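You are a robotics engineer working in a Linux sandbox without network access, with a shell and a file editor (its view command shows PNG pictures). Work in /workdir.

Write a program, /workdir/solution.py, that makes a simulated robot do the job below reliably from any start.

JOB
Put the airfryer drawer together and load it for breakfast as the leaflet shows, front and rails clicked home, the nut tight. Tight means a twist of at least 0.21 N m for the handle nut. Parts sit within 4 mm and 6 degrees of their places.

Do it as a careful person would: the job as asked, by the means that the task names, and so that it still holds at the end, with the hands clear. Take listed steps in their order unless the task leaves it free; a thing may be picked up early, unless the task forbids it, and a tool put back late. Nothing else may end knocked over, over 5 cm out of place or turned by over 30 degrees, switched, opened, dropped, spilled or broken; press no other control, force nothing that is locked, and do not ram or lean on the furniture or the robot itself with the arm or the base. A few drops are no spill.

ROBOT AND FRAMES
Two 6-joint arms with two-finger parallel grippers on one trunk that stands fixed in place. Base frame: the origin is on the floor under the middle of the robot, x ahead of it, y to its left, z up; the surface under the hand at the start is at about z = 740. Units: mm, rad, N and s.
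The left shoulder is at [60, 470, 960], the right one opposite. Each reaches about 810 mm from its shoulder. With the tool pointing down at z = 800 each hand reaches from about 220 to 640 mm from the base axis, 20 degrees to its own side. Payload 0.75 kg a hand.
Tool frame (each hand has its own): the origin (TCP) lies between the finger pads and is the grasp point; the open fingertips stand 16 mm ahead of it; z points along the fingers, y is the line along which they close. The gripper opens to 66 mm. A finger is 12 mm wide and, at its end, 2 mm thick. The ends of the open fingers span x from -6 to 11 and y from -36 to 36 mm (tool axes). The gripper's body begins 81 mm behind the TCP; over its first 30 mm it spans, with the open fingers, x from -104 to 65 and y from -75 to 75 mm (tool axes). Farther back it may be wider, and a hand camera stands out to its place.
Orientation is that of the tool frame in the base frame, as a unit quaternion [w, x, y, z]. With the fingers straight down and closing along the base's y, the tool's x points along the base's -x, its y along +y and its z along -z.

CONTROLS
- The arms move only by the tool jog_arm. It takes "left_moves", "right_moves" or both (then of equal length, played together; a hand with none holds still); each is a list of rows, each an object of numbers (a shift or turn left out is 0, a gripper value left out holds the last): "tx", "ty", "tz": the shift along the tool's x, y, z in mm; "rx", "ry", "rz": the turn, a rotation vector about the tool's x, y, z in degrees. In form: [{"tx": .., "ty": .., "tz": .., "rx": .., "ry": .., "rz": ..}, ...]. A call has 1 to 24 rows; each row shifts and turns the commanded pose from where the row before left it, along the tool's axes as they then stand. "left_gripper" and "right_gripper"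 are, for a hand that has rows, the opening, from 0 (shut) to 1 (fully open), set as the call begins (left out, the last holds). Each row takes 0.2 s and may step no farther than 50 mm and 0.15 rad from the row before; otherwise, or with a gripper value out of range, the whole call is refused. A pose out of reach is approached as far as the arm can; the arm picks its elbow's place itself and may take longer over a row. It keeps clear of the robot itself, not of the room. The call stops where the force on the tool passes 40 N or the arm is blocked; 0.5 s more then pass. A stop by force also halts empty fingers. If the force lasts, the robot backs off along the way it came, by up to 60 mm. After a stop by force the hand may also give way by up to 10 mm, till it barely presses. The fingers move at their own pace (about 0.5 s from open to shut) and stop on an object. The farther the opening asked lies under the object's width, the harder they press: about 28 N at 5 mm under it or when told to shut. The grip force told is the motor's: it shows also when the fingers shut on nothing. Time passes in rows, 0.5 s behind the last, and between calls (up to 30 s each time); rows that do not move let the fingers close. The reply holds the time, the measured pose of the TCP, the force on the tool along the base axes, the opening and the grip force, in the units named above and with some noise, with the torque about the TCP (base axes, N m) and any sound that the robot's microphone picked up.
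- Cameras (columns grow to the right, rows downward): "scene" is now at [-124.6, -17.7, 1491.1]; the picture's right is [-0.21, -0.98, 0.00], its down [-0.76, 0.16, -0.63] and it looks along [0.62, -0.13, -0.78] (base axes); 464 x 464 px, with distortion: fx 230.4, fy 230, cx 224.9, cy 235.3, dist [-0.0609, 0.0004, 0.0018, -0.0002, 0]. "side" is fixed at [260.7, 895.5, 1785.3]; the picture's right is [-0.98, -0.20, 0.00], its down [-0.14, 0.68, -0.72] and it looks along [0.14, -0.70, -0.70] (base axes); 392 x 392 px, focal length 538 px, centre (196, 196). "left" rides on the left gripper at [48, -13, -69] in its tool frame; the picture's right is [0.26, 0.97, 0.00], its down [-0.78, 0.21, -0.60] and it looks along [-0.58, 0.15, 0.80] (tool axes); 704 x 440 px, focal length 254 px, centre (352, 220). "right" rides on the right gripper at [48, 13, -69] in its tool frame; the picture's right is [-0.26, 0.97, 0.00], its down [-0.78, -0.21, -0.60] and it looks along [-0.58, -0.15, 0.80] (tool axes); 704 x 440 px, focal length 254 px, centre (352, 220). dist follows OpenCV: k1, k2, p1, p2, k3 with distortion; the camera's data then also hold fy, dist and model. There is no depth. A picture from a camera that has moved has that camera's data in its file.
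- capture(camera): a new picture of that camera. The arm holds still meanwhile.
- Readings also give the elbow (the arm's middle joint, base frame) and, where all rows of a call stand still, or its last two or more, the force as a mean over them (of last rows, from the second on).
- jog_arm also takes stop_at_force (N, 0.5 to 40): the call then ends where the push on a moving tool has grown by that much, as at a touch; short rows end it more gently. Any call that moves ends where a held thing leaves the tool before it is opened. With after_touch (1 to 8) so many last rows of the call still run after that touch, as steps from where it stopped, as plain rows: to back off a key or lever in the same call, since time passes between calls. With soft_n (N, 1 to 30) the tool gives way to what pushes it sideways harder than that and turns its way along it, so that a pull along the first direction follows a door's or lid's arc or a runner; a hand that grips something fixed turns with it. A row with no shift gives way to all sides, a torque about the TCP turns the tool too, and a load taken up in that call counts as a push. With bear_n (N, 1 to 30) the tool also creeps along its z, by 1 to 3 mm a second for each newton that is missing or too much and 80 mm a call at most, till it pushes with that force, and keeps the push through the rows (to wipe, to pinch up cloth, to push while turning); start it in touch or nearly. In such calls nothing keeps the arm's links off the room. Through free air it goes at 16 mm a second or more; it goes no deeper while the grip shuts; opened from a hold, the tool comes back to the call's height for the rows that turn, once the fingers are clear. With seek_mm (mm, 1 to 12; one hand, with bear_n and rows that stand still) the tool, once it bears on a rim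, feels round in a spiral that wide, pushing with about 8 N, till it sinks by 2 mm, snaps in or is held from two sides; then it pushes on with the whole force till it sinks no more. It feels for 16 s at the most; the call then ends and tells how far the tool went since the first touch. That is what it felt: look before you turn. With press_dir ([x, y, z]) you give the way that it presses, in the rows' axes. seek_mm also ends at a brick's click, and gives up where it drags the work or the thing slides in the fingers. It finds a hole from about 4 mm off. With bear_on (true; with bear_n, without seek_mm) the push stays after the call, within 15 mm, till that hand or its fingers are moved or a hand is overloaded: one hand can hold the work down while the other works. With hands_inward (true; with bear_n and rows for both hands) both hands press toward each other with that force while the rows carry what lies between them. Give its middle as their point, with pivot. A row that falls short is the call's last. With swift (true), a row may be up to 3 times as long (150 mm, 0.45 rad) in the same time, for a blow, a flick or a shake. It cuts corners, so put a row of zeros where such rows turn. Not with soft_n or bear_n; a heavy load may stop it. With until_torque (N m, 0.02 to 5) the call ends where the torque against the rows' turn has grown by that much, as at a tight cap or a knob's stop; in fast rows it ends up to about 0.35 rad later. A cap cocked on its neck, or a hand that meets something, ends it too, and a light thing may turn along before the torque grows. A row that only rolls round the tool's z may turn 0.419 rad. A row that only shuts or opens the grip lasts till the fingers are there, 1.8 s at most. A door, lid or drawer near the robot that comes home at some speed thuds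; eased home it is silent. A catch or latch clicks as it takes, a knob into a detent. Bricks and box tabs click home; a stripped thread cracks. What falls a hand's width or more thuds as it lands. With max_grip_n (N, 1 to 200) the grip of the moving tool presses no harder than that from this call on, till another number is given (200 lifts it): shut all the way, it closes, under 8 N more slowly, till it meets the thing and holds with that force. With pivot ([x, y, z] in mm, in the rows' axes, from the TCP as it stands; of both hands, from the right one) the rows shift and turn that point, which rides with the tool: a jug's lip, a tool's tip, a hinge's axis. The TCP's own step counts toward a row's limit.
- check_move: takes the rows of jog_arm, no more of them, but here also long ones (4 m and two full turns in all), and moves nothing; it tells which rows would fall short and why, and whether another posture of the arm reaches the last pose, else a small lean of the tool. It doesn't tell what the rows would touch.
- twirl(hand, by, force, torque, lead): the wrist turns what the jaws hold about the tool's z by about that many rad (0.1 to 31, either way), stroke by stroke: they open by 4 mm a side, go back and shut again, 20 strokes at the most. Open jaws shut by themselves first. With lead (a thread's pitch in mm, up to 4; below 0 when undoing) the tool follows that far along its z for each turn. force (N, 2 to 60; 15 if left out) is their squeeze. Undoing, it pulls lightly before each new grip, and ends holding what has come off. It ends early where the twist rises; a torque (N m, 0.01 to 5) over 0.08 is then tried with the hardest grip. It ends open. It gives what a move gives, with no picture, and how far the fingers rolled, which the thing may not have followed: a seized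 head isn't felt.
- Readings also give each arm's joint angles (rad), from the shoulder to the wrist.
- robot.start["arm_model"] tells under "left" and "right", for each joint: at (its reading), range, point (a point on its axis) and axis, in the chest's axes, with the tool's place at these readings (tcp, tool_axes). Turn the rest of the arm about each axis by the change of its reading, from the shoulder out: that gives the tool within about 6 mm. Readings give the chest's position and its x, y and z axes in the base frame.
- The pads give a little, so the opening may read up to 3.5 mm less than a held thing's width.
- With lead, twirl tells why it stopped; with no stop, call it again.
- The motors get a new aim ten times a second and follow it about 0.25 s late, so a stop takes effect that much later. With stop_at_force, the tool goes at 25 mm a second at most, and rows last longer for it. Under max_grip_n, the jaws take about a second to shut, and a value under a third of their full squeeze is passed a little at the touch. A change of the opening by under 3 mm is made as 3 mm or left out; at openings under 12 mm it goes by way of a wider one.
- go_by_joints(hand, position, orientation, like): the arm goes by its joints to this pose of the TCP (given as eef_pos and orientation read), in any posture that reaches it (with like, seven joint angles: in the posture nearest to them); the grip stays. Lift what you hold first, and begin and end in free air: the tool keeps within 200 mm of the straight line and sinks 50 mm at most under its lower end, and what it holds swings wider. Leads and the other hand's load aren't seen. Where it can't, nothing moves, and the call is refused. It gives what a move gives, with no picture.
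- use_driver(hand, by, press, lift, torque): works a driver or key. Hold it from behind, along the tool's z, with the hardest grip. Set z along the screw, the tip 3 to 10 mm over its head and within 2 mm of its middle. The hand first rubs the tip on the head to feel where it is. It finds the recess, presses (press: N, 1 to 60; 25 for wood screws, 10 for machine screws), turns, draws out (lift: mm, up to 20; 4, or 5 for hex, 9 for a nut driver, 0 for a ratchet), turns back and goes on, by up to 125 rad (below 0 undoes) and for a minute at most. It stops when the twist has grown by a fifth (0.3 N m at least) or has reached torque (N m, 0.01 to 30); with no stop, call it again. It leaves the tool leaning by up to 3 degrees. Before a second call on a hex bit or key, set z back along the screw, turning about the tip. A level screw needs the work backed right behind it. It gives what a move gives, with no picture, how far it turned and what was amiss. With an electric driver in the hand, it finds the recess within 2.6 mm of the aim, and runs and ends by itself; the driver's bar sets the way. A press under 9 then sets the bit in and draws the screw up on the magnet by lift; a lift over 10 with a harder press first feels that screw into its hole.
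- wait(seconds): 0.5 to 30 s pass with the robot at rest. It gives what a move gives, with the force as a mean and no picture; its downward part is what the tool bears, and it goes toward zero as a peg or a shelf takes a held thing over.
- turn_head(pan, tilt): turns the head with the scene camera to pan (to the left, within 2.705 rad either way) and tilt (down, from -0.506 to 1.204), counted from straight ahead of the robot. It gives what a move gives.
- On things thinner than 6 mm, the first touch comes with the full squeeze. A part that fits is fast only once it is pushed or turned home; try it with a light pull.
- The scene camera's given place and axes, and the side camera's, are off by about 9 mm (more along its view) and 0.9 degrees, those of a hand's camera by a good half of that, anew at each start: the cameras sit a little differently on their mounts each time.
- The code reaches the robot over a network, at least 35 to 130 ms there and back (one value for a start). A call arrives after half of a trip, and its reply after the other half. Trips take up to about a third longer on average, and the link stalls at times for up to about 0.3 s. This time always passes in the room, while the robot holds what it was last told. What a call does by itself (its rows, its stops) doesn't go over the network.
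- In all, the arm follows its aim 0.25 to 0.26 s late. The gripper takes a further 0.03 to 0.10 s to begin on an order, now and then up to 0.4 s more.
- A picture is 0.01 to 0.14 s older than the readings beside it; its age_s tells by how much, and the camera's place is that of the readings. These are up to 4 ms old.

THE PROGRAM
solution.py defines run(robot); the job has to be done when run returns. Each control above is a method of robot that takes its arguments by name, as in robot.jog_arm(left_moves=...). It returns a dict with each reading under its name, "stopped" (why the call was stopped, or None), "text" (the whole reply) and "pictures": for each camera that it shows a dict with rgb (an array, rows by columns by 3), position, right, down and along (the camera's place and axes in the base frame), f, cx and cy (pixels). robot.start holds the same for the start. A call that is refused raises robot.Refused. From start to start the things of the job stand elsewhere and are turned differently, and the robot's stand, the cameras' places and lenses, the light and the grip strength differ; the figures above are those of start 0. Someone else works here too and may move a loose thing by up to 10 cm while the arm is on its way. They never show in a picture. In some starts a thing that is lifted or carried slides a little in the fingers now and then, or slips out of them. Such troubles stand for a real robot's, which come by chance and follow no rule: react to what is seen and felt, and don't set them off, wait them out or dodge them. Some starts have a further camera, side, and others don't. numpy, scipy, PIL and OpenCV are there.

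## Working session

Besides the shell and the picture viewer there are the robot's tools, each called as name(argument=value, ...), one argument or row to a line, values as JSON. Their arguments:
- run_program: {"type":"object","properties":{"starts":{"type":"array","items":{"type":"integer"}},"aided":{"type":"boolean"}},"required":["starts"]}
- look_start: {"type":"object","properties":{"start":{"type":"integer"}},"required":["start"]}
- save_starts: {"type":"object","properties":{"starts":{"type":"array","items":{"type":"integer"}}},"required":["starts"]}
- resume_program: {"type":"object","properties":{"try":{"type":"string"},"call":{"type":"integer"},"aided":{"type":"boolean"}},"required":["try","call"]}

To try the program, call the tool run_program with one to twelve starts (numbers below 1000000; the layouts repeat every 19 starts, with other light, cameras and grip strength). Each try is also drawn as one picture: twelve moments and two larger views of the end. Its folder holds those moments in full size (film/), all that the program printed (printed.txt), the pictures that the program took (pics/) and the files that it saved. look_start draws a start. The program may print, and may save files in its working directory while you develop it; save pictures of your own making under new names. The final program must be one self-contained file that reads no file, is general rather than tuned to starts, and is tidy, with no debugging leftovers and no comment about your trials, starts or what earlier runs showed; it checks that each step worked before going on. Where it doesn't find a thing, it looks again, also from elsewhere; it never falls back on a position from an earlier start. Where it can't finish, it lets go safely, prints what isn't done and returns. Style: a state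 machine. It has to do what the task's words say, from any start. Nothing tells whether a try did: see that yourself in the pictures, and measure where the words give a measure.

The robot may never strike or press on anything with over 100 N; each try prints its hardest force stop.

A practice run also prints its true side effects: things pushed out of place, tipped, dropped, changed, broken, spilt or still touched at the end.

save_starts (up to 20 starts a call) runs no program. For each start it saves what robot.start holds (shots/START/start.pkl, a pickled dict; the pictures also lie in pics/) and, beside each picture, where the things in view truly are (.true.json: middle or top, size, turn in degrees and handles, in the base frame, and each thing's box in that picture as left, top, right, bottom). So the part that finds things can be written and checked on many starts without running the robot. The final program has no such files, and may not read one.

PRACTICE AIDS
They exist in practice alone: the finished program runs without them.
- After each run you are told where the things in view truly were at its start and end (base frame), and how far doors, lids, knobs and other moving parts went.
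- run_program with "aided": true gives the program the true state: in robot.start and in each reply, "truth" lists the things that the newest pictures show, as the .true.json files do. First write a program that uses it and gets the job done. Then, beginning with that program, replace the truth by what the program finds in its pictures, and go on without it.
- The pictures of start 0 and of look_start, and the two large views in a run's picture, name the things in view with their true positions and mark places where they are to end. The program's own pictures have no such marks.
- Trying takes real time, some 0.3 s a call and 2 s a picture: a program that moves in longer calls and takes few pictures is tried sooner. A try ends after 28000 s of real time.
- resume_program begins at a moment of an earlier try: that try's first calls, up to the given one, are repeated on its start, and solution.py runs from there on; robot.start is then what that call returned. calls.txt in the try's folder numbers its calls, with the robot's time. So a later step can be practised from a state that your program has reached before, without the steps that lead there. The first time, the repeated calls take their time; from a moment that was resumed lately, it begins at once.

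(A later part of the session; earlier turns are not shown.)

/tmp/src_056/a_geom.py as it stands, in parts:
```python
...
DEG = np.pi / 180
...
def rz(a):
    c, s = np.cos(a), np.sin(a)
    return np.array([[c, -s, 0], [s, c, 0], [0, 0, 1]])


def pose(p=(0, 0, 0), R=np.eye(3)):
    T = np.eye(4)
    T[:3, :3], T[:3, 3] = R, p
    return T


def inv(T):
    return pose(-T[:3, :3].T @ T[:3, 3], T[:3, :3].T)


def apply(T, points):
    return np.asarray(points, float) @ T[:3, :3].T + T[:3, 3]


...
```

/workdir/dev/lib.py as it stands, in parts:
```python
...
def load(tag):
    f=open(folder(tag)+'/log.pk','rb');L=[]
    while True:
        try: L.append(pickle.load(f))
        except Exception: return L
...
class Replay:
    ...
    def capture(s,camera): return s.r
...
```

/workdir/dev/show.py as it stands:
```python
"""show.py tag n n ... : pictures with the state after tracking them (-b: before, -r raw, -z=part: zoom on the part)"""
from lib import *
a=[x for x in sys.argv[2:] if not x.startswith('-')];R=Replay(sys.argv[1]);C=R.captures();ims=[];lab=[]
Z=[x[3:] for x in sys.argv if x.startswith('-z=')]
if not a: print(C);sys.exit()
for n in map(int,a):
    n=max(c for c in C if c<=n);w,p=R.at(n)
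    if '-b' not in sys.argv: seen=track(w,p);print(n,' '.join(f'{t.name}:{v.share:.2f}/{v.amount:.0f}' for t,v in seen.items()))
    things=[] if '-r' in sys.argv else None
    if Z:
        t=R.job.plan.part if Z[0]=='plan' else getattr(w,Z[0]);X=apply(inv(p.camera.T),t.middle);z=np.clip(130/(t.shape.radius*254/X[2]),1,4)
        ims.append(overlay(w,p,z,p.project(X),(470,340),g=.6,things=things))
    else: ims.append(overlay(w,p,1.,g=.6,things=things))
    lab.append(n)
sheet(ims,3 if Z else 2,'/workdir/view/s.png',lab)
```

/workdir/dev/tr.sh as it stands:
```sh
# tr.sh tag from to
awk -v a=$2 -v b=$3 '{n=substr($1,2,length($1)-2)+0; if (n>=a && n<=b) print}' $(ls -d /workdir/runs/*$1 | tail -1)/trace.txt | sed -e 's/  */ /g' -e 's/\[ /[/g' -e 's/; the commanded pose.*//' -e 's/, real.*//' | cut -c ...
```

View /workdir/runs/059_start1011/film.png

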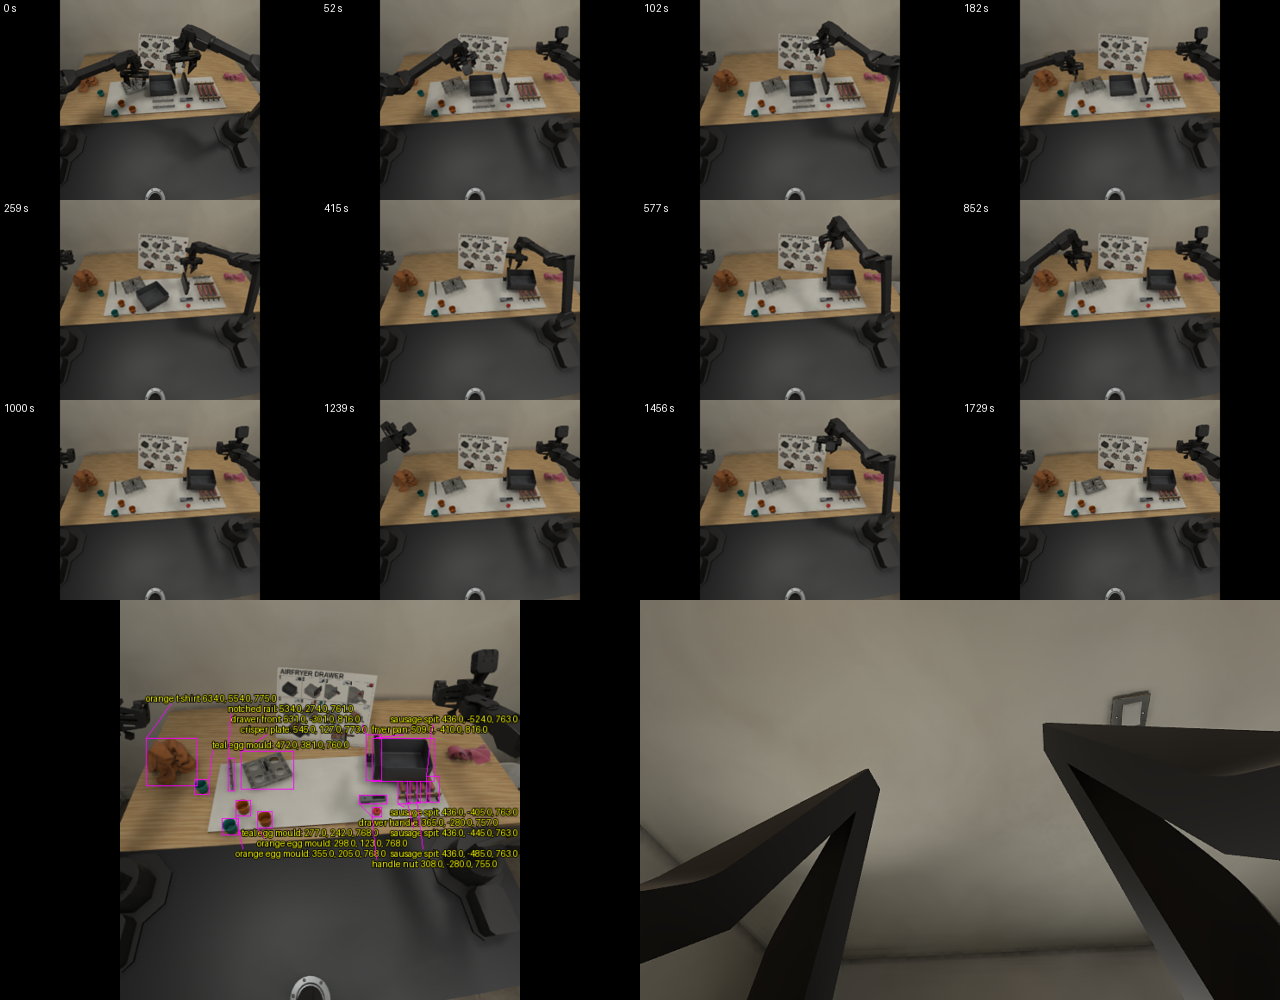

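```bash
cd /workdir/runs; for s in 1011 1010 1001 1007; do echo "== $s"; grep -B1 go_by 059_start$s/calls.txt | grep -v '^--' | awk '{printf "%s:%s%s ",$1,$2,($4=="go_by_joints"?"G":"")}' | cut -c1-600; echo; done; sed -n 165,235p 059_start1011/calls.txt | awk '{printf "%s:%s%s ",$1,$2,substr($4,1,1)}'; ls 059_start1011/pics | sed -n 100,150p | tr '\n' ' '; cat 059_start1011/printed.txt
```

```text
== 1011
1:9.8 2:10.7G 3:15.5 4:16.4G 174:327.7 175:328.5G 178:333.6 179:334.5G 182:338.3 183:339.2G 186:343.6 187:344.5G 214:393.8 215:394.6G 

== 1010
1:10.6 2:11.4G 3:16.2 4:17.0G 45:121.9 46:122.7G 245:423.2 246:424.0G 292:474.5 293:475.4G 315:499.4 316:500.2G 319:503.4 320:504.3G 323:507.2 324:508.1G 327:511.4 328:512.3G 346:542.5 347:543.4G 814:1965.3 815:1966.1G 

== 1001
1:9.9 2:10.7G 3:15.6 4:16.4G 300:494.8 301:495.6G 304:498.8 305:499.6G 308:503.2 309:504.0G 343:544.8 344:545.6G 347:549.4 348:550.2G 351:553.2 352:554.0G 454:708.0 455:708.8G 877:1417.5 878:1418.2G 1117:1794.0 1118:1794.8G 1170:1866.2 1171:1867.0G 

== 1007
1:10.4 2:11.2G 3:16.3 4:17.1G 253:459.0 254:459.8G 257:463.5 258:464.3G 261:467.7 262:468.5G 265:471.4 266:472.2G 305:512.9 306:513.9G 681:1154.8 682:1155.6G 944:1544.3 945:1545.2G 990:1613.1 991:1613.9G 

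165:316.7c 166:318.2j 167:318.4c 168:318.7c 169:319.9j 170:320.9j 171:321.9j 172:322.0c 173:322.2c 174:327.7j 175:328.5g 176:328.6c 177:328.9c 178:333.6j 179:334.5g 180:334.6c 181:334.8c 182:338.3j 183:339.2g 184:339.3c 185:339.6c 186:343.6j 187:344.5g 188:344.6c 189:344.8c 190:350.0j 191:350.1c 192:352.4c 193:354.6j 194:354.7c 195:355.4c 196:356.0c 197:356.3c 198:358.8j 199:358.9c 200:361.1j 201:361.2c 202:367.1j 203:369.6j 204:369.7c 205:372.7c 206:373.7c 207:376.3j 208:376.4c 209:383.1j 210:385.7j 211:385.8c 212:389.9j 213:391.9j 214:393.8j 215:394.6g 216:394.7c 217:395.6c 218:399.4j 219:400.7j 220:402.0j 221:403.4j 222:404.4j 223:406.9j 224:407.0c 225:414.5j 226:415.5j 227:419.3j 228:419.4c 229:426.4j 230:431.2j 231:432.2j 232:437.8j 233:439.3j 234:439.4c 235:444.8j 169_right.png 174_left.json 174_left.png 175_right.json 175_right.png 179_left.json 179_left.png 180_right.json 180_right.png 184_right.json 184_right.png 185_left.json 185_left.png 191_left.json 191_left.png 192_right.json 192_right.png 194_left.json 194_left.png 195_right.json 195_right.png 197_left.json 197_left.png 198_right.json 198_right.png 202_right.json 202_right.png 203_left.json 203_left.png 207_right.json 207_right.png 208_left.json 208_left.png 211_right.json 211_right.png 212_left.json 212_left.png 215_right.json 215_right.png 216_left.json 216_left.png 219_right.json 219_right.png 220_left.json 220_left.png 223_left.json 223_left.png 224_right.json 224_right.png 226_left.json 226_left.png push_home: the front did not click home
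fit_in: the pan is not where it was
fetch: the front is not where it was
Not done: front, handle, nut, plate, teal mould, teal mould, orange mould, orange mould, rail, rail, spit, spit, spit, spit, tightening the nut
```

```bash
cd /workdir/runs; grep -l "front did not click" 04[5-9]*/trace.txt 05[0-6]*/trace.txt; echo; for f in 04[8-9]*/trace.txt 05[0-6]*/trace.txt; do awk -v f=$f '/== fit_in front/{on=1} on&&/snap|click/{h++} on&&/== push_home/{p=1} on&&/== release/{print f, h+0; exit}' $f; done | awk '{c[$2]++; if($2==0) print $1} END{for(k in c) print k,c[k]}'
```

```text
048_start323/trace.txt
050_start403/trace.txt
052_start419/trace.txt
054_start437/trace.txt
054_start441/trace.txt

1 72
2 3
```

```bash
cd /workdir/runs; cat 04[5-9]*/trace.txt 05[0-6]*/trace.txt | grep -o "None \[.*\|None .*" | sort | uniq -c | sort -rn | head; for t in 048_start323 050_start403 052_start419 054_start437 054_start441; do echo "#### $t"; awk '/== fit_in front/{on=1} on&&/push_home|snap|!!|== release|== set_down|seek/{print} on&&/== release/{exit}' $t/trace.txt | cut -c1-120; done
```

```text
    229 None snap
      1 None pop
#### 048_start323
[223]    seek [[1.7, 0.2, -0.3]]
[245]    seek [[-4.2, -7.5, -25.9]]
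[248] == push_home  (467 s, real 346, cpu 84)
[267] !! push_home: the front did not click home
[295] == push_home  (522 s, real 392, cpu 92)
[315] == release  (545 s, real 419, cpu 97)
#### 050_start403
[167]    seek [[-0.9, 0.3, -22.9]]
[170] == push_home  (335 s, real 514, cpu 81)
[189] !! push_home: the front did not click home
[215] == push_home  (382 s, real 583, cpu 89)
[216]    jog_arm: None snap
[219] == release  (385 s, real 590, cpu 90)
#### 052_start419
[243] == push_home  (427 s, real 579, cpu 91)
[262] !! push_home: the front did not click home
[318] == push_home  (497 s, real 695, cpu 101)
[319]    jog_arm: None snap
[322] == release  (501 s, real 701, cpu 102)
#### 054_start437
[225]    seek [[-0.2, -0.3, -22.9]]
[228] == push_home  (405 s, real 550, cpu 86)
[247] !! push_home: the front did not click home
[298]    seek [[0.5, 0.9, -17.2]]
[301] == push_home  (481 s, real 681, cpu 104)
[321] == release  (505 s, real 729, cpu 112)
#### 054_start441
[190]    seek [[-0.2, 1.1, -22.1]]
[193] == push_home  (338 s, real 441, cpu 66)
[212] !! push_home: the front did not click home
[246] == push_home  (390 s, real 520, cpu 75)
[247]    jog_arm: None snap
[250] == release  (394 s, real 527, cpu 76)
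```

```bash
cd /workdir/dev; export PYTHONPATH=.; ls ../runs/059_start1011/pics | grep png | tr '\n' ' ' | sed 's/.png//g;s/_left/l/g;s/_right/r/g' | cut -c1-700; cat sheet.py; cat ../runs/059_start1011/pics/197_left.json | cut -c1-400
```

```text
000l 000r 000_scene 000_side 008l 010l 012r 015r 016_scene 019l 022l 025l 029l 035r 038r 040r 045r 049r 052r 061r 065r 067r 072r 080l 082l 092l 096l 098l 103l 108r 110r 119r 121r 123r 125r 127r 130r 132r 134r 136r 138r 140r 142r 148r 152r 154r 163r 165r 168l 169r 174l 175r 179l 180r 184r 185l 191l 192r 194l 195r 197l 198r 202r 203l 207r 208l 211r 212l 215r 216l 219r 220l 223l 224r 226l 227l 228r 229r 231r 233r 237l 238r 239r 241r 244r 250l 251r 258r 263r 270l 272l 274l 278l 280l 284r 287r 289r 291r 296l 299l 301l 303l 308r 310r 312r 316r 320l 322l 326l 328l 332r 334r 337r 339r 343l 345l 350r 354l 356l 358l 360l 365r 368r 370r 373r 376r 380l 382l 385l 387l 392r 394r 396r 398r 401l 404l 407l 4
import sys,pickle,numpy as np,cv2
def sheet(ims,cols,out,labels=None):
    h=max(i.shape[0] for i in ims);w=max(i.shape[1] for i in ims);rows=(len(ims)+cols-1)//cols
    S=np.zeros((rows*h,cols*w,3),np.uint8)
    for k,i in enumerate(ims):
        S[(k//cols)*h:(k//cols)*h+i.shape[0],(k%cols)*w:(k%cols)*w+i.shape[1]]=i
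        cv2.putText(S,str(labels[k] if labels else k),((k%cols)*w+4,(k//cols)*h+16),0,.55,(255,255,0),1,cv2.LINE_AA)
    cv2.imwrite(out,S[...,::-1])
def gam(im,g=0.6): return (255*(im/255.)**g).astype(np.uint8)
if __name__=='__main__':
    L=pickle.load(open(sys.argv[1]+'/log.pkl','rb'));idx=[int(a) for a in sys.argv[2:]] or range(len(L))
    sheet([gam(L[i]['pic']['rgb'],.7) for i in idx],2,'/workdir/view/s.png',[f"{i} {L[i]['tag']}" for i in idx])
{"position": [440.3, 105.4, 1077.8], "right": [-0.6511, -0.6093, 0.4525], "down": [-0.6942, 0.7192, -0.0303], "along": [-0.3071, -0.3339, -0.8912], "f": 254.5, "cx": 352.0, "cy": 220.0, "age_s": 0.037}
```

```bash
cd /workdir/dev; export OMP_NUM_THREADS=1 OPENBLAS_NUM_THREADS=1 PYTHONPATH=.:$PYTHONPATH; cat > /tmp/a.py <<'E'
from lib import *
for tag,a,b in (('048_start323',243,316),('054_start437',222,322),('054_start441',188,215)):
    print('###',tag);last=None
    for e in load(tag):
        if a<=e[0]<=b:
            r=e[3]
            if 'bear_n' in e[2]: print(' ',e[0],'bear',e[2]['bear_n'],'seek' if 'seek_mm' in e[2] else '',r.get('heard'),[r[k] for k in r if 'wrist_force' in k][::-1][:2])
            t={x['name']:x for x in r.get('truth',[])}
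            if e[1]=='capture' and 'drawer front' in t and 'fryer pan' in t:
                f,p=t['drawer front'],t['fryer pan'];s=f"front z{f['centre'][2]} t{f['tilt']} pan z{p['centre'][2]} t{p['tilt']}"
                if s!=last: print(' ',e[0],s)
                last=s
E
python3 /tmp/a.py
```

```text
### 048_start323
  243 front z826.0 t1 pan z789.0 t0
  245 bear 16.0 seek None [[-4.4, -3.0, 0.2], [1.9, -1.3, 0.1]]
  247 front z800.0 t1 pan z789.0 t0
  249 bear 16.0  None [[-5.3, -4.6, 15.9], [-0.4, 0.0, 0.7]]
  253 bear 19.0  None [[-6.2, -5.3, 18.4], [0.7, -1.1, 0.8]]
  257 bear 21.0  None [[-7.4, -5.9, 21.1], [1.5, -0.2, 1.3]]
  265 front z812.0 t1 pan z789.0 t0
  269 front z813.0 t1 pan z789.0 t0
  271 front z839.0 t1 pan z789.0 t0
  273 front z843.0 t1 pan z789.0 t0
  281 front z828.0 t1 pan z789.0 t0
  294 front z800.0 t1 pan z789.0 t0
  295 front z800.0 t1 pan z790.0 t0
  296 bear 16.0  None [[-3.4, 0.2, 16.5], [0.7, -1.4, 0.0]]
  298 front z800.0 t0 pan z789.0 t0
  300 bear 19.0  None [[-2.7, -1.6, 18.6], [-0.4, -1.2, -0.3]]
  304 bear 21.0  None [[-6.0, -3.5, 22.3], [1.0, -1.5, 0.5]]
  312 front z802.0 t1 pan z791.0 t1
  314 front z800.0 t0 pan z789.0 t0
### 054_start437
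  223 front z824.0 t2 pan z789.0 t0
  225 bear 16.0 seek None [[5.4, 5.7, 3.2], [1.2, -1.3, 0.9]]
  227 front z802.0 t2 pan z789.0 t0
  229 bear 16.0  None [[-2.7, -4.3, 18.6], [1.1, -0.3, 0.3]]
  231 front z802.0 t3 pan z789.0 t0
  233 bear 19.0  None [[-7.0, -7.6, 18.3], [1.3, -0.4, 1.5]]
  237 bear 21.0  None [[-10.5, -10.8, 21.6], [0.7, -0.3, 0.1]]
  239 front z803.0 t3 pan z789.0 t0
  245 front z813.0 t3 pan z789.0 t0
  250 front z841.0 t3 pan z789.0 t0
  252 front z847.0 t4 pan z789.0 t0
  259 front z833.0 t4 pan z789.0 t0
  264 front z832.0 t4 pan z789.0 t0
  275 front z825.0 t4 pan z789.0 t0
  280 front z830.0 t1 pan z789.0 t0
  285 front z829.0 t4 pan z789.0 t0
  290 front z829.0 t3 pan z789.0 t0
  296 front z822.0 t3 pan z789.0 t0
  298 bear 16.0 seek None [[3.1, 3.1, 2.1], [0.2, 0.4, 0.6]]
  300 front z805.0 t3 pan z789.0 t0
  302 bear 16.0  None [[-1.2, -2.7, 16.5], [-0.2, -0.9, 0.3]]
  304 front z804.0 t3 pan z789.0 t0
  306 bear 19.0  None [[-4.9, -5.4, 19.7], [0.0, 0.8, 0.4]]
  308 front z803.0 t4 pan z789.0 t0
  310 bear 21.0  None [[-5.3, -6.5, 20.3], [0.2, 0.2, -0.9]]
  315 front z803.0 t3 pan z789.0 t0
  318 front z811.0 t3 pan z794.0 t2
  320 front z803.0 t3 pan z789.0 t0
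### 054_start441
  188 front z824.0 t2 pan z789.0 t0
  190 bear 16.0 seek None [[-3.9, -3.2, -1.1], [0.5, -0.5, -0.1]]
  192 front z802.0 t3 pan z789.0 t0
  194 bear 16.0  None [[-5.8, -5.5, 18.2], [0.2, -0.4, -0.8]]
  196 front z802.0 t2 pan z789.0 t0
  198 bear 19.0  None [[-4.7, -3.8, 20.6], [0.5, 0.8, -0.1]]
  202 bear 21.0  None [[-8.5, -8.1, 21.9], [0.5, 0.7, -0.5]]
  204 front z801.0 t2 pan z789.0 t0
  207 front z802.0 t2 pan z789.0 t0
  210 front z812.0 t2 pan z789.0 t0
  215 front z837.0 t2 pan z789.0 t0
```

```bash
cd /workdir; cp solution.py /tmp/final_059.py; cp -r src /tmp/src_059; cat > solution.py <<'E'
import numpy as np
def show(r,tag):
    print(tag,[(t['name'],t['centre'],t['yaw'],t['tilt']) for t in r.get('truth',[]) if t['name'] in('drawer front','fryer pan')])
def run(robot):
    print(robot.start['text'][:900]);print(list(robot.start))
    r=robot.capture(camera='left');show(r,'now');print([t for t in r['truth'] if t['name']=='drawer front'])
    r=robot.capture(camera='right')
    for k in range(3):
        r=robot.jog_arm(right_moves=[{'tz':-4}]*2);print(r['right_eef_pos'],r['right_wrist_force'],r.get('heard'))
        show(robot.capture(camera='left'),'up')
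E
```

```text
(no output)
```

resume_program(
  try="059_start1011",
  call=174,
  aided=true,
)

```text
start 1011: the program ran to its end; ended at 331 s after 8 calls; force stops 0; side effects: fry front is still touched; picture: runs/060_start1011/film.png
truly, at the start (base frame, mm): fryer pan middle [495.0, -111.0, 789.0], turned -90.0 degrees; drawer handle middle [365.0, -280.0, 757.0], turned -90.0 degrees; crisper plate middle [545.0, 127.0, 773.0], turned -69.0 degrees; teal egg mould middle [277.0, 242.0, 768.0], turned 124.0 degrees; orange egg mould middle [298.0, 123.0, 768.0], turned -108.0 degrees; orange egg mould middle [355.0, 205.0, 768.0], turned -90.0 degrees; teal egg mould middle [472.0, 381.0, 760.0], turned -95.0 degrees; sausage spit middle [436.0, -404.0, 763.0], turned -90.0 degrees; sausage spit middle [436.0, -444.0, 763.0], turned -90.0 degrees; sausage spit middle [436.0, -484.0, 763.0], turned -90.0 degrees; sausage spit middle [436.0, -524.0, 763.0], turned -90.0 degrees; drawer front middle [500.0, -304.0, 790.0], turned -90.0 degrees; handle nut middle [308.0, -280.0, 755.0], turned -90.0 degrees; notched rail middle [365.0, -100.0, 761.0], turned -90.0 degrees; notched rail middle [313.0, -100.0, 761.0], turned -90.0 degrees; white kitchen board middle [440.0, -120.0, 755.0], turned -90.0 degrees
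truly, at the end (base frame, mm): fryer pan middle [397.0, -37.0, 790.0], turned -61.0 degrees; drawer handle middle [365.0, -280.0, 757.0], turned -90.0 degrees; crisper plate middle [545.0, 127.0, 773.0], turned -69.0 degrees; teal egg mould middle [277.0, 242.0, 768.0], turned 124.0 degrees; orange egg mould middle [298.0, 123.0, 768.0], turned -108.0 degrees; orange egg mould middle [355.0, 205.0, 768.0], turned -90.0 degrees; teal egg mould middle [472.0, 381.0, 760.0], turned -95.0 degrees; sausage spit middle [436.0, -404.0, 763.0], turned -90.0 degrees; sausage spit middle [436.0, -444.0, 763.0], turned -90.0 degrees; sausage spit middle [436.0, -484.0, 763.0], turned -90.0 degrees; sausage spit middle [436.0, -524.0, 763.0], turned -90.0 degrees; drawer front middle [452.0, -134.0, 811.0], turned -61.0 degrees; handle nut middle [308.0, -280.0, 755.0], turned -90.0 degrees; notched rail middle [591.0, -466.0, 761.0], turned -88.0 degrees; notched rail middle [534.0, 274.0, 761.0], turned 10.0 degrees; white kitchen board middle [440.0, -120.0, 755.0], turned -90.0 degrees
clock: 327.7
left_eef_pos: [415.1, 75.9, 1002.3]
left_orientation: [0.299, 0.828, -0.405, 0.248]
left_wrist_force: [1.1, -1.0, 0.9]
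left_mean force: [0.68, -0.38, -0.28]
left_wrist_torque: [0.12, 0.03, -0.08]
left_grip_width: 40.8
left_grip_force: 0.0
left_joint angles: [0.67, 0.23, 0.0, 1.67, 0.747, 0.707, 2.452]
left_elbow: [159.0, 392.2, 1239.1]
right_eef_pos: [453.4, -113.3, 854.6]
right_orientation: [0.01, -0.228, 0.971, 0.066]
right_wrist_force: [-4.9, -3.6, -1.8]
right_mean force: [-1.62, -1.75, 9.67]
right_wrist_torque: [0.06, -0.31, -0.07]
right_grip_width: 19.4
right_grip_force: 32.7
right_joint angles: [0.695, 0.675, 0.0, 1.251, 0.12, 1.141, 0.188]
right_elbow: [240.0, -320.0, 1157.0]
right joints allow a turn about the tool's z of: [2.793, -3.142]
the right tool went since the first touch: [-0.5, 0.7, -14.6]
chest position: [0.0, -0.1, 959.8]
chest axes: [[1.0, 0.0, 0.0], [0.
['stopped', 'text', 'clock', 'left_eef_pos', 'left_orientation', 'left_wrist_force', 'left_mean force', 'left_wrist_torque', 'left_grip_width', 'left_grip_force', 'left_joint angles', 'left_elbow', 'right_eef_pos', 'right_orientation', 'right_wrist_force', 'right_mean force', 'right_wrist_torque', 'right_grip_width', 'right_grip_force', 'right_joint angles', 'right_elbow', "right joints allow a turn about the tool's z of", 'the right tool went since the first touch', 'chest position', 'chest axes', 'head pan, tilt', 'stopped in row 8 (right hand)', 'truth', 'pictures', 'arm_model']
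now [('fryer pan', [402.0, -31.0, 789.0], -60.0, 0), ('drawer front', [458.0, -127.0, 808.0], -60.0, 4)]
[{'name': 'drawer front', 'centre': [458.0, -127.0, 808.0], 'size': [48.0, 170.0, 84.0], 'yaw': -60.0, 'tilt': 4, 'foot_top_z': [764.0, 853.0]}]
[451.5, -115.2, 854.6] [-6.1, -4.6, -5.7] None
up [('fryer pan', [400.0, -33.0, 789.0], -60.0, 0), ('drawer front', [456.0, -129.0, 808.0], -60.0, 4)]
[449.7, -117.0, 855.3] [-0.9, 0.0, -10.1] None
up [('fryer pan', [398.0, -35.0, 789.0], -61.0, 0), ('drawer front', [454.0, -132.0, 809.0], -61.0, 4)]
[448.3, -119.0, 857.2] [0.0, 1.5, -14.0] None
up [('fryer pan', [397.0, -37.0, 790.0], -61.0, 0), ('drawer front', [452.0, -134.0, 811.0], -61.0, 4)]
```

```bash
cd /workdir/dev; cp /tmp/final_059.py ../solution.py; for a in "054_start437 196 250" "054_start441 160 212" "052_start419 215 262"; do set -- $a; echo "### $1"; sh tr.sh $1 $2 $3 400 | grep -v "look l" | sed 's/look r.* seat/seat/' | cut -c1-130; done
```

```text
### 054_start437
[198] seat [1.6 -1.4 28.1] rot[-0.1 0.1 0.1] grip [-0.7 -0.4 -0. ] rot[-3.9 -0.5 -0.3] w19.4
[201] sink 25:-0.1,0.7,2.0 22:-0.1,0.8,1.9 19:0.1,2.2,3.6
[202] seat [0.6 2.1 22.8] rot[0.4 -0. 0.1] grip [-0.7 -0.4 -0.1] rot[-3.9 -0.4 -0.2] w19.4
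[204] == insert (381 s
[209] seat [4.8 2.5 34.1] rot[0. -1. 0.2] grip [-0.8 -0.4 -0.1] rot[-3.8 -0.5 -0.3] w19.4
[214] seat [1.3 0.6 29.9] rot[0.9 -0.8 0.1] grip [-0.7 -0.4 -0.1] rot[-3.9 -0.5 -0.2] w19.4
[219] seat [1. -1.1 29.3] rot[-0.2 -0.2 0.1] grip [-0.7 -0.4 -0.1] rot[-3.9 -0.5 -0.2] w19.4
[222] sink 26:0.5,1.9,1.4 23:0.5,1.4,2.5 20:1.1,2.3,4.5
[223] seat [3.9 1.1 24.4] rot[-0.1 -0.4 -0.1] grip [-0.5 -0.4 -0.1] rot[-4. -1. -0.] w19.4
[225] jog_arm: stopped in row 8 (right hand): it sank and bears again, or is held from two sides
[225] seek [[-0.2, -0.3, -22.9]]
[227] seat [4. -0.6 1.8] rot[-0.8 -0.5 0.3] grip [-0.5 -0.2 -0.7] rot[-4.2 -2. 0.7] w19.4
[228] == push_home (405 s
[231] seat [4.6 1.4 1.2] rot[-1.5 -0.6 0.5] grip [-0.3 -0.2 -1. ] rot[-4.2 -3. 0.8] w19.4
[235] seat [5.1 2.6 0.7] rot[-1.7 -1. 0.5] grip [-0.2 -0.2 -0.9] rot[-4.4 -4.1 1.1] w19.4
[239] seat [5.4 2.3 1.8] rot[-1.5 -1.2 0.5] grip [0. -0.1 -1.1] rot[-4.5 -4.9 1.2] w19.4
[243] seat [1.8 -0.1 4.3] rot[-1.4 -0.9 0.2] grip [0.2 -0.1 -1.1] rot[-4.4 -5.2 1.1] w19.4
[247] seat [2.2 -0.8 15.2] rot[-2.1 -1.2 0.4] grip [0.2 -0.1 -1.1] rot[-4.4 -5.2 1.1] w19.4
[247] !! push_home: the front did not click home
[247] == recover (425 s
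[248] seat [2.4 -0.1 14.7] rot[-1.8 -1.2 0.3] grip [0. -0.1 -1.2] rot[-4.4 -4.9 1.1] w19.4
[250] seat [2.7 3.8 41. ] rot[-2. -1.1 -0. ] grip [-0.1 -0.1 -1.2] rot[-4.4 -4.9 1.2] w19.4
[250] == think_again (429 s
[250] == fit_in front (429 s
### 054_start441
[162] seat [19.5 -0.4 49.5] rot[0.1 -1.4 0.4] grip [-1.2 -0. -0.7] rot[-0.3 -0.2 0.2] w19.6
[162] == insert (303 s
[166] seat [-0.2 -0.7 30.3] rot[0.1 -0.3 0. ] grip [-1.2 -0. -0.7] rot[-0.3 -0.1 0.2] w19.6
[169] sink 27:1.0,1.1,0.7 24:-0.3,1.8,1.6 21:-0.4,1.8,4.5
[170] seat [-2.8 0.2 25.8] rot[-0.2 -0. 0. ] grip [-1.2 0. -0.8] rot[-0.2 -0.8 0.1] w19.6
[172] == insert (314 s
[177] seat [-2.7 0.1 29.5] rot[-0.2 -0.1 0.1] grip [-1.1 0. -0.8] rot[-0.2 -1.2 0.1] w19.6
[182] seat [2.4 -2.2 31.4] rot[-0.4 -0.2 -0.1] grip [-1. 0. -0.8] rot[-0.3 -1.3 0.1] w19.6
[185] seat [-1.8 1.9 29.5] rot[-0.2 -0.2 -0. ] grip [-1. 0. -0.8] rot[-0.3 -1.4 0.1] w19.6
[187] sink 27:-1.7,0.9,2.3 24:-2.2,1.6,4.5
[188] seat [-2.9 -0.4 27.6] rot[-0.2 0.1 -0.1] grip [-0.9 -0. -0.8] rot[-0.2 -2.1 0.2] w19.6
[190] jog_arm: stopped in row 8 (right hand): it sank and bears again, or is held from two sides
[190] seek [[-0.2, 1.1, -22.1]]
[192] seat [-4.6 -2.3 7. ] rot[-1.3 0.8 0.1] grip [-0.8 -0. -0.6] rot[-0.7 -3.6 -0.5] w19.6
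[193] == push_home (338 s
[196] seat [-4.1 -2.1 7.1] rot[-2.2 0. 0.4] grip [-0.4 -0.3 -0.3] rot[-1.6 -4.8 -0.5] w19.6
[200] seat [-0.8 -1.8 4.5] rot[-1.9 -0.4 -1. ] grip [-0.6 -0.3 -0.1] rot[-2. -4.9 -0.4] w19.6
[204] seat [-0. -1.7 3.8] rot[-1.8 -1. -0.9] grip [-1.3 -0.3 0.3] rot[-2.4 -5.2 -0.3] w19.6
[208] seat [0.3 -1. 4.1] rot[-2.3 -1.2 -0.8] grip [-1.2 -0.3 0.4] rot[-2.3 -5.4 -0.3] w19.6
[212] seat [1. -1.1 12.4] rot[-2.4 0.1 -0.5] grip [-1.3 -0.3 0.4] rot[-2.1 -5.2 -0.4] w19.6
[212] !! push_home: the front did not click home
[212] == recover (356 s
### 052_start419
[216] seat [1. 1.8 31.8] rot[-0. -0.2 -0.1] grip [3. -0.2 0.5] rot[-3.6 -0.7 0.4] w19.5
[218] sink 29:3.0,1.9,2.8 26:2.5,2.3,5.9
[219] seat [0.4 2.1 31.5] rot[0.1 0.1 -0.1] grip [2.8 -0.3 0.6] rot[-3.6 -0.9 0.5] w19.5
[221] == insert (409 s
[226] seat [-3.2 1. 30.1] rot[0.6 0.6 -0.5] grip [2.1 -0.1 0.2] rot[-3. -0. 0.2] w19.5
[229] seat [-3.8 0.4 30.8] rot[0.3 0.5 -0. ] grip [1.8 -0.1 -0. ] rot[-2.7 0.3 0.1] w19.5
[234] seat [-3.7 -1. 31.6] rot[-0.2 0.3 0. ] grip [1.5 -0.1 -0.1] rot[-2.6 0.6 0. ] w19.5
[241] sink 29:-1.4,-0.2,1.8 26:-1.0,-0.8,-2.1 23:-1.2,-0.7,0.4 20:-1.3,-1.4,-0.9 17:-1.2,-1.0,1.3 14:-1.8,-0.3,3.1 11:-1.8,-0.2,6.
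[242] seat [-1.8 -0.5 15.3] rot[0.7 0.3 -1.8] grip [0.8 -0.1 0. ] rot[-2.4 1.2 -0.3] w19.5
[243] == push_home (427 s
[246] seat [-2.3 -1.9 12.8] rot[-0. -0.1 -1.5] grip [0.6 -0.3 0.3] rot[-2.8 0.2 -0.5] w19.5
[250] seat [-2.3 -0.7 6.3] rot[0.1 0.1 -0.5] grip [0.7 -0.5 0. ] rot[-3.1 -0.4 -0.4] w20.2
[254] seat [0.4 -2.5 7.6] rot[-1.5 -2.8 -1.4] grip [2. -1.2 2. ] rot[-6.2 -2.5 -0.8] w20.2
[258] seat [0.8 -2.8 6.2] rot[-0.9 -2.7 -1.5] grip [1.8 -1.2 1.9] rot[-6.2 -2.3 -0.8] w20.2
[262] seat [0.1 -0.2 11.5] rot[-1. 0.1 0.1] grip [1.8 -1.2 1.7] rot[-6.2 -2.2 -0.7] w20.2
[262] !! push_home: the front did not click home
[262] == recover (444 s
```

```bash
cd /workdir/src; cat g_world.py; sed -n 1,58p h_find.py; sed -n 1,159p i_move.py
```

```text
# ---------------------------------------------------------------- the world: hands, parts, and looking at them

AIM_PIXEL = np.array([0., -.38, 1.])


class World:
    def __init__(self, robot):
        self.rig, self.known, self.rng = Rig(robot), Filter(), np.random.default_rng(0)
        self.hands = {side: Hand(self.known, arm) for side, arm in self.rig.arms.items()}
        self.scene_camera = None
        self.board, self.pan, self.front, self.handle, self.nut, self.plate = (Thing(self.known, *what) for what in (
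            ('board', 'grey'), ('pan', 'dark'), ('front', 'dark'), ('handle', 'slate'), ('nut', 'red'), ('plate', 'black')))
        self.moulds = [Thing(self.known, 'mould', colour) for colour in ('teal', 'teal', 'orange', 'orange')]
        self.rails = [Thing(self.known, 'rail', 'grey') for _ in range(2)]
        self.spits = [Thing(self.known, 'spit', 'pink') for _ in range(4)]
        self.parts = [self.pan, self.front, self.plate, self.nut, *self.moulds, *self.spits, self.handle, *self.rails]
        self.leaflet = [self.front, self.handle, self.nut, self.plate, *self.moulds, *self.rails, *self.spits]
        self.front.seat = Seat(self.pan, (107.5, 0, 10), 25.4, 18., push=16., feel=4., aside=12.)
        self.handle.seat = Seat(self.front, (26.4, 0, 45), 30., 4.5, feel=5., aside=10., over=10.)
        self.nut.seat = Seat(self.front, (26.4, 0, 69), 6.5, 3.7, feel=6., aside=10., over=10.)
        self.plate.seat = Seat(self.pan, (0, 0, 3.6), 68., 6., play=2.)
        for mould, (x, y) in zip(self.moulds, ((-45, 36), (45, -36), (45, 36), (-45, -36))):
            mould.seat = Seat(self.plate, (x, y, 0), 15., 6.)
        for rail, y in zip(self.rails, (78.5, -78.5)):
            rail.seat = Seat(self.pan, (0, y, 65.6), 17.4, 8., push=19., feel=3.)
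        for spit, x in zip(self.spits, (-60, -20, 20, 60)):
            spit.seat = Seat(self.pan, (x, -.5, 83.3), 10., 4.5)
        self.nut_tight = False

    @property
    def things(self):
        return [thing for thing in [self.board] + self.parts if thing.found]

    def other(self, hand):
        return self.hands['left' if hand.arm.side == 'right' else 'right']

    def share_out(self):
        """Of two loose parts that are alike, the one more to the left gets the seat that is more to the left."""
        for a, b in (self.moulds[:2], self.moulds[2:], self.rails):
            crossed = (a.middle[1] - b.middle[1]) * (a.seat.T[1, 3] - b.seat.T[1, 3]) < 0
            if crossed and all(part.found and part.parent is None and not part.misses for part in (a, b)):
                i, j = self.leaflet.index(a), self.leaflet.index(b)
                self.leaflet[i], self.leaflet[j], a.seat, b.seat = b, a, b.seat, a.seat

    def allow_for_shove(self, hand):
        """If a hand seems far off its readings, it is the board that has been shifted, with all that lies on it."""
        drift = self.known.x[hand.drift][:2]
        if np.linalg.norm(drift) > 15:
            for thing in self.things:
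                if thing.parent is None:
                    thing.nominal = pose((*-drift, 0)) @ thing.nominal
                    thing.loosen(spread((3., 3., 0), (0, 0, 1.)))
            drift[:] = 0

    # room

    def obstacles(self, but=(), hands=None):
        """Shapes and poses of all that is known, but for some things or hands and what rides on them."""
        bodies = [(thing.shape, thing.T) for thing in self.things if not any(thing is one or thing.rides_on(one) for one in but)]
        return bodies + [body for hand in (self.hands.values() if hands is None else hands) if hand not in but for body in hand.bodies()]

    def room(self, bodies, obstacles, enough=30., need=-np.inf):
        """How far bodies keep from obstacles, the table and what stands behind the board."""
        corners = np.vstack([apply(T, shape.all) for shape, T in bodies])
        least = min(enough, corners[:, 2].min() - TABLE_TOP)
        if self.board.found:
            behind = apply(inv(self.board.T), corners)
            least = min(least, np.min(BOARD_HALF[1] + 95 + .3 * behind[:, 2] - behind[:, 1]))
        return least_gap(bodies, obstacles, least, need)

    def clear(self, bodies, obstacles, need):
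        return self.room(bodies, obstacles, need, need) >= need

    # pictures

    def take(self, hand=None):
        """A picture from a hand's camera, or from the head's."""
        name = hand.arm.side if hand else 'scene'
        data = self.rig.call('capture', camera=name)['pictures'][name]
        C = pose(data['position'], square_up(np.c_[data['right'], data['down'], data['along']]))
        if hand:
            hand.see(C)
        elif self.scene_camera is None:
            self.scene_camera = Camera(self.known, C, spread(9., .8))
        for each in self.hands.values():
            each.catch_up()
        camera = hand.camera if hand else self.scene_camera
        camera.picture = Picture(data, camera)
        return camera.picture

    def in_view(self, picture, thing):
        """The edges of a thing that a picture should show."""
        C, T = picture.camera.T, thing.T
        edges = edges_of(thing.shape, apply(inv(T), C[:3, 3]), picture.focal[0])
        X = apply(inv(C) @ T, edges.point)
        edges = edges.pick((X[:, 2] > 25) & picture.within(picture.project(X)))
        blinds = [(other.shape, other.T, -.25) for other in self.things if other is not thing]
        for hand in self.hands.values():
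            blinds += [(shape, B, 1.) for shape, B in hand.bodies()[:2 if picture.camera is hand.camera else 4]]
        for shape, B, margin in blinds:
            if len(edges):
                edges = edges.pick(~shape.hides(apply(inv(B), C[:3, 3]), apply(inv(B) @ T, edges.point), margin))
        return edges.thinned(260) if len(edges) else edges

    def views(self, hand, target, distance, heights=(90, 75, 60), rolls=range(0, 360, 20)):
        """Poses of the tool from which its camera has target clear of the fingers, with their joint angles."""
        aim = unit(hand.camera.local[:3, :3] @ AIM_PIXEL)
        side = unit(np.cross(aim, UP))
        for height in heights:
            for bearing in range(0, 360, 30) if height < 90 else (0,):
                out = rz(bearing * DEG) @ ry(-height * DEG)[:, 0]
                level = rz(bearing * DEG)[:, 1]
                R0 = np.c_[-out, level, np.cross(-out, level)] @ np.c_[aim, side, np.cross(aim, side)].T
                for roll in rolls:
                    R = rot(out * roll * DEG) @ R0
                    T = pose(target + out * distance - R @ hand.camera.local[:3, 3], R)
                    q = hand.joints_for(T)
                    if hand.arm.reaches(T, q, 8):
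                        yield T, q, (height, bearing)
# ---------------------------------------------------------------- following and finding things in pictures

FAIR, SURE = .58, .73
HALF_TURN = pose(R=rz(np.pi))


def nudged(poses, d):
    """Many poses, each with its own nudge."""
    out = np.array(np.broadcast_to(poses, (len(d), 4, 4)))
    out[:, :3, :3] = Rotation.from_rotvec(d[:, 3:]).as_matrix() @ out[:, :3, :3]
    out[:, :3, 3] += d[:, :3]
    return out


def distinct(points, scores, apart, most):
    """The indices of the best few that lie apart from each other; points has a row of numbers for each."""
    order, chosen = np.argsort(-scores), []
    while len(order) and len(chosen) < most:
        chosen.append(order[0])
        order = order[np.linalg.norm(points[order] - points[order[0]], axis=1) > apart]
    return np.array(chosen, int)


def best_fit(known, picture, edges, starts, doubt):
    """Fits from each of several starts, and keeps the fit with the most support."""
    before, results = (known.x, known.P), []
    for start in starts:
        known.x, known.P = before[0].copy(), before[1].copy()
        support = fit(known, picture, edges, start, doubt)
        results.append((sum(support[f] * edges[f].weight.sum() for f in edges), known.x, known.P, support))
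    _, known.x, known.P, support = max(results, key=lambda result: result[0])
    return support


def acquire(world, picture, edges):
    """Fits edges that may be far off, all by the same motion: many such motions are tried first."""
    known, C = world.known, picture.camera.T
    G = next(iter(edges)).motion() - picture.camera.motion()
    S = G @ known.P @ G.T + np.diag(spread(.01, .001) ** 2)
    root = np.linalg.cholesky(S)
    room = Edges.joined([e.moved(pose(-CENTRE) @ frame.T) for frame, e in edges.items()]).thinned(90)
    draws = world.rng.normal(size=(4000, 6)) * 1.2
    for blur, step in ((9, .45), (6, .3), (4, .2), (3, .12), (2, 0)):
        scores = picture.match(room, inv(C) @ nudged(pose(CENTRE), draws @ root.T), blur) - .004 * np.sum(draws ** 2, 1)
        best = draws[distinct(draws, scores, .8, 25 if step else 3)]
        draws = np.vstack([best, np.repeat(best, 60, 0) + world.rng.normal(size=(60 * len(best), 6)) * step])
    return best_fit(known, picture, edges, [known.x + known.P @ G.T @ np.linalg.solve(S, root @ d) for d in best], 2.5)


def regain(world, picture, root, sigma, enough=1.):
    """Seeks a part or a hand that may have shifted by sigma, with all that rides on it, unless it has enough support.
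    Keeps the new fit if that is the better one, and tells the support."""
    def in_view():
        edges = {thing: world.in_view(picture, thing) for thing in world.things if thing is root or thing.rides_on(root)}
        return {thing: e for thing, e in edges.items() if e.weight.sum() > 6}

    def mean(support):
        return sum(support[thing] * e.weight.sum() for thing, e in edges.items()) / max(1, sum(e.weight.sum() for e in edges.values()))
# ---------------------------------------------------------------- moving a hand among the things

def lifted(T, height):
    return pose(height * UP) @ T


def apart(A, B):
    """How far two poses are apart, a turn counting as its way at 100 mm."""
    d = between(A, B)
    return max(np.linalg.norm(d[:3]), 100 * np.linalg.norm(d[3:]))


class Mover:
    """Takes one hand to true poses, and looks through its camera."""

    def __init__(self, world, hand):
        self.world, self.hand, self.arm = world, hand, hand.arm

    def bodies(self, T):
        """The hand and its load with the tool at T."""
        shift = T @ inv(self.hand.T)
        return self.hand.bodies(T) + [(thing.shape, shift @ thing.T) for thing in self.world.things if thing.rides_on(self.hand)]

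    def joints(self, T):
        """The joint angles for T, which is first drawn toward the shoulder if it's too far away."""
        while self.arm.stretch(T) > 596:
            T = pose(2 * unit((self.arm.shoulder - apply(T, (0, 0, -HAND))) * [1, 1, .2])) @ T
        return self.hand.joints_for(T)

    def sampled(self, a, b, step):
        n = int(max(apart(self.arm.forward(a), self.arm.forward(b)) / step, np.abs(b - a).max() * 150 / step)) + 1
        return list(np.linspace(a, b, n + 1)[1:])

    def ascent(self, T, q, height, step):
        """The joint angles from q, at which the tool is at T, straight up to a height."""
        path = [q]
        for rise in np.linspace(0, height - T[2, 3], int((height - T[2, 3]) / step) + 2)[1:] if height > T[2, 3] else ():
            path.append(np.clip(path[-1] + wrap(self.joints(lifted(T, rise)) - path[-1]), JOINT_LOW, JOINT_HIGH))
        return path

    def route(self, goal, step):
        """A free way to the joint angles goal, as low as may be: up, across and down."""
        world, hand = self.world, self.hand
        obstacles = world.obstacles(but=[hand])
        ends = [hand.T, hand.pose_at(goal)]
        rooms = [world.room(self.bodies(T), obstacles) for T in ends]
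        trunk = min(15., self.arm.trunk_gap(np.array(ends)).min() - 4)

        def free(path, growth):
            for q in path[::max(1, int(24 / step))]:
                T = hand.pose_at(q)
                need = min(20., *(room - 2 + max(growth * apart(T, end), apart(T, end) / 4 - 40) for room, end in zip(rooms, ends)))
                if self.arm.trunk_gap(T) < trunk or not world.clear(self.bodies(T), obstacles, need):
                    return False
            return True

        low = min(T[2, 3] for T in ends)
        for height in (0, low + 35, low + 70, low + 110, low + 160, 1080):
            up, down = (self.ascent(T, q, height, step) for T, q in zip(ends, (self.arm.q, goal)))
            across = self.sampled(up[-1], down[-1], step)
            if free(across, .15) and free(up[1:] + down[1:], 0):
                return up[1:] + up[-1:] * (len(up) > 1) + across + down[::-1]
        return None

    def reach_one(self, goals):
        """Goes through free air to the first of some joint angles to which it finds a way, and tells whether there is one."""
        for goal in itertools.islice(goals, 5):
            path = self.route(goal, 22. if self.hand.held else 36.)
            if path:
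                stopped = self.arm.follow(path, settle=True)
                if stopped:
                    raise Trouble(f'the {self.arm.side} hand was stopped on its way: {stopped}')
                return True
        return False

    def line(self, goal, step):
        """The joint angles along a straight line from the tool's pose to goal."""
        start, path = self.hand.T, [self.arm.q]
        n = int(apart(start, goal) / step) + 1
        for k in range(1, n + 1):
            path.append(self.hand.joints_for(blend(start, goal, k / n), path[-1]))
        return path[1:]

    def glide(self, goal, step=10., settle=True, **how):
        """Goes straight to goal; tells why it was stopped, if it was."""
        return self.arm.follow(self.line(goal, step), settle=settle, **how)

    def come_to(self, goal, within=.7, tries=4):
        """Goes to a goal nearby until the readings agree with it, and tells whether it came near. If not, it pushes no longer."""
        bias = self.arm.bias.copy()
        for _ in range(tries):
            if apart(self.hand.T, goal) < within or self.glide(goal, 6.):
                break
        if apart(self.hand.T, goal) < 5:
            return True
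        self.arm.bias = bias
        self.arm.fall_in_step()
        return False

    def go_aside(self):
        """Holds the hand up at its own side, out of the other's way, and tells whether it got there."""
        T = pose((450, -430 * self.arm.sign, 1150), ry(-80 * DEG) @ DOWN)
        there = apart(self.arm.forward(self.arm.q), T) < 40 or self.reach_one([self.arm.solve(T)])
        if not self.arm.in_step:
            self.arm.fall_in_step()
        return there

    def face(self, target, distance, heights=(90, 75, 60), across=None):
        """Turns the camera on target, with the picture's width along the direction across if one is given."""
        world, hand = self.world, self.hand

        def cost(view):
            T, q, (height, _) = view
            wide = T[:3, :3] @ hand.camera.local[:3, 0]
            askew = 0 if across is None else 2 * np.arccos(min(1, abs(wide @ across)))
            return abs(heights[0] - height) / 25 + askew + .4 * abs(q[3]) + .25 * np.abs(q - self.arm.q).sum()

        if self.arm.width < OPEN - 5:
            self.arm.grip(OPEN)
        obstacles = world.obstacles(but=[hand])
        views = sorted(world.views(hand, target, distance, heights), key=cost)[:40]
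        return self.reach_one(q for T, q, _ in views if world.clear(self.bodies(T), obstacles, 20))

    def watch(self, part, base):
        """Puts the camera where it can best tell how a part stands to the one that is to take it, if it can.
        Over the trunk the hand is easily shut in by the other."""
        world, hand, now = self.world, self.hand, self.arm.q
        obstacles, other, options = world.obstacles(but=[hand]), world.other(hand).bodies(), {}
        for distance in (230, 310, 400):
            views = world.views(hand, (part.middle + base.middle) / 2, distance, (28, 42, 58), range(0, 360, 45))
            for T, q, way in sorted(views, key=lambda view: np.abs(view[1] - now).sum() + 2 * abs(view[1][3])):
                if (way in options or q[4] < .3 or abs(q[3]) > 1.9 or not world.clear(hand.bodies(T), obstacles, 25)
                        or least_gap(hand.bodies(T), other, 70, 70) < 70):
                    continue
                self.arm.q = q
                cost = np.log(vagueness(world, hand.camera.picture, part, base)) + .05 * np.abs(q - now).sum()
                options[way] = cost + .5 * hand.misgivings(T) + .5 * (T[0, 3] < 230), q
                self.arm.q = now
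            if len(options) > 5:
                break
        return self.reach_one(q for _, q in sorted(options.values(), key=lambda option: option[0]))


def vagueness(world, picture, part, base):
    """About how far off a picture from its camera's present place would leave the part's foot, sideways of base.
    A dark outline hardly shows before either of them."""
    at = np.c_[np.eye(3), -skew(part.T[:3, 3] - CENTRE)][:2]
    total, eye = 0, picture.camera.T[:3, 3]
    for thing in (part, base):
        about = np.linalg.inv(twist(thing.middle))
        H = about.T @ np.diag(spread(4., 3.) ** -2.) @ about
        edges = world.in_view(picture, thing)
        if len(edges):
            beyond = eye + 3 * (apply(thing.T, edges.point) - eye)
            backed_by = [one.shape.hides(apply(inv(one.T), eye), apply(inv(one.T), beyond), -1.) for one in (part, base)]
            J, weight = Trace(picture, thing, edges).J, edges.weight * np.where((edges.tone < 0) & np.any(backed_by, 0), .1, 1)
            H += J.T @ (J * weight[:, None]) / (1 + weight.sum() / 60)
        total += np.trace(at @ np.linalg.solve(H, at.T))
    return np.sqrt(total)
```

```bash
cd /workdir/dev; export OMP_NUM_THREADS=1 OPENBLAS_NUM_THREADS=1 PYTHONPATH=.:$PYTHONPATH; python3 show.py 054_start437 218 219 226 227 238 239 -z=front; cat > /tmp/a.py <<'E'
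from lib import *
for e in load('054_start437'):
    if 196<=e[0]<=240:
        t={x['name']:x for x in e[3].get('truth',[])}
        if e[1]=='capture' and 'drawer front' in t and 'fryer pan' in t:
            f,p=t['drawer front'],t['fryer pan'];P=pose(np.array(p['centre'])-[0,0,41],rz(p['yaw']*DEG))@pose((-11.5,0,0))
            print(e[0],e[2],apply(inv(P),f['centre'])-[121.3,0,52],f['tilt'],np.diff(f['foot_top_z']),f['yaw']-p['yaw'],p['centre'])
E
python3 /tmp/a.py
```

```text
218 board:0.84/40 pan:0.72/69 front:0.76/27 plate:0.67/16 nut:0.75/9 spit:0.76/7 spit:0.78/9 spit:0.81/8 handle:0.76/15
219 board:0.85/18 pan:0.86/10 front:0.74/94
224 board:0.84/40 pan:0.71/70 front:0.71/29 plate:0.68/16 nut:0.71/9 spit:0.80/7 spit:0.82/10 spit:0.80/9 spit:0.81/8 handle:0.77/15
227 board:0.85/15 front:0.76/93
236 board:0.83/40 pan:0.72/69 front:0.71/37 plate:0.68/16 nut:0.72/9 spit:0.78/13 spit:0.80/8 spit:0.78/8 spit:0.81/7 handle:0.73/17
239 board:0.85/17 pan:0.85/7 front:0.73/78
197 {'camera': 'left'} [ 3.25 -6.22 29.  ] 3 [88.] 0.0 [401.0, -49.0, 789.0]
198 {'camera': 'right'} [ 3.25 -6.22 29.  ] 3 [88.] 0.0 [401.0, -49.0, 789.0]
202 {'camera': 'right'} [ 1.88 -3.36 24.  ] 3 [89.] 0.0 [401.0, -49.0, 789.0]
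203 {'camera': 'left'} [ 1.88 -3.36 24.  ] 3 [89.] 0.0 [401.0, -49.0, 789.0]
208 {'camera': 'left'} [ 0.52 -0.51 33.  ] 1 [87.] -1.0 [401.0, -49.0, 789.0]
209 {'camera': 'right'} [-0.18  0.21 33.  ] 1 [87.] -1.0 [401.0, -49.0, 789.0]
213 {'camera': 'left'} [-0.2  -1.21 29.  ] 2 [88.] -1.0 [401.0, -49.0, 789.0]
214 {'camera': 'right'} [-0.2  -1.21 29.  ] 2 [88.] -1.0 [401.0, -49.0, 789.0]
218 {'camera': 'left'} [ 0.49 -1.93 28.  ] 2 [86.] -1.0 [401.0, -49.0, 789.0]
219 {'camera': 'right'} [ 0.49 -1.93 28.  ] 2 [86.] -1.0 [401.0, -49.0, 789.0]
223 {'camera': 'right'} [ 0.52 -0.51 24.  ] 2 [86.] -1.0 [401.0, -49.0, 789.0]
224 {'camera': 'left'} [ 0.52 -0.51 24.  ] 2 [86.] -1.0 [401.0, -49.0, 789.0]
227 {'camera': 'right'} [ 0.52 -0.51  2.  ] 2 [89.] 0.0 [401.0, -49.0, 789.0]
228 {'camera': 'left'} [ 0.52 -0.51  2.  ] 2 [89.] 0.0 [401.0, -49.0, 789.0]
231 {'camera': 'right'} [0.54 0.9  2.  ] 3 [91.] 0.0 [401.0, -49.0, 789.0]
232 {'camera': 'left'} [0.54 0.9  2.  ] 3 [91.] 0.0 [401.0, -49.0, 789.0]
235 {'camera': 'right'} [1.26 1.6  2.  ] 3 [92.] 0.0 [404.0, -46.0, 789.0]
236 {'camera': 'left'} [1.26 1.6  2.  ] 3 [92.] 0.0 [404.0, -46.0, 789.0]
239 {'camera': 'right'} [0.64 1.8  3.  ] 3 [90.] 0.0 [407.0, -44.0, 789.0]
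240 {'camera': 'left'} [0.64 1.8  3.  ] 3 [90.] 0.0 [407.0, -44.0, 789.0]
```

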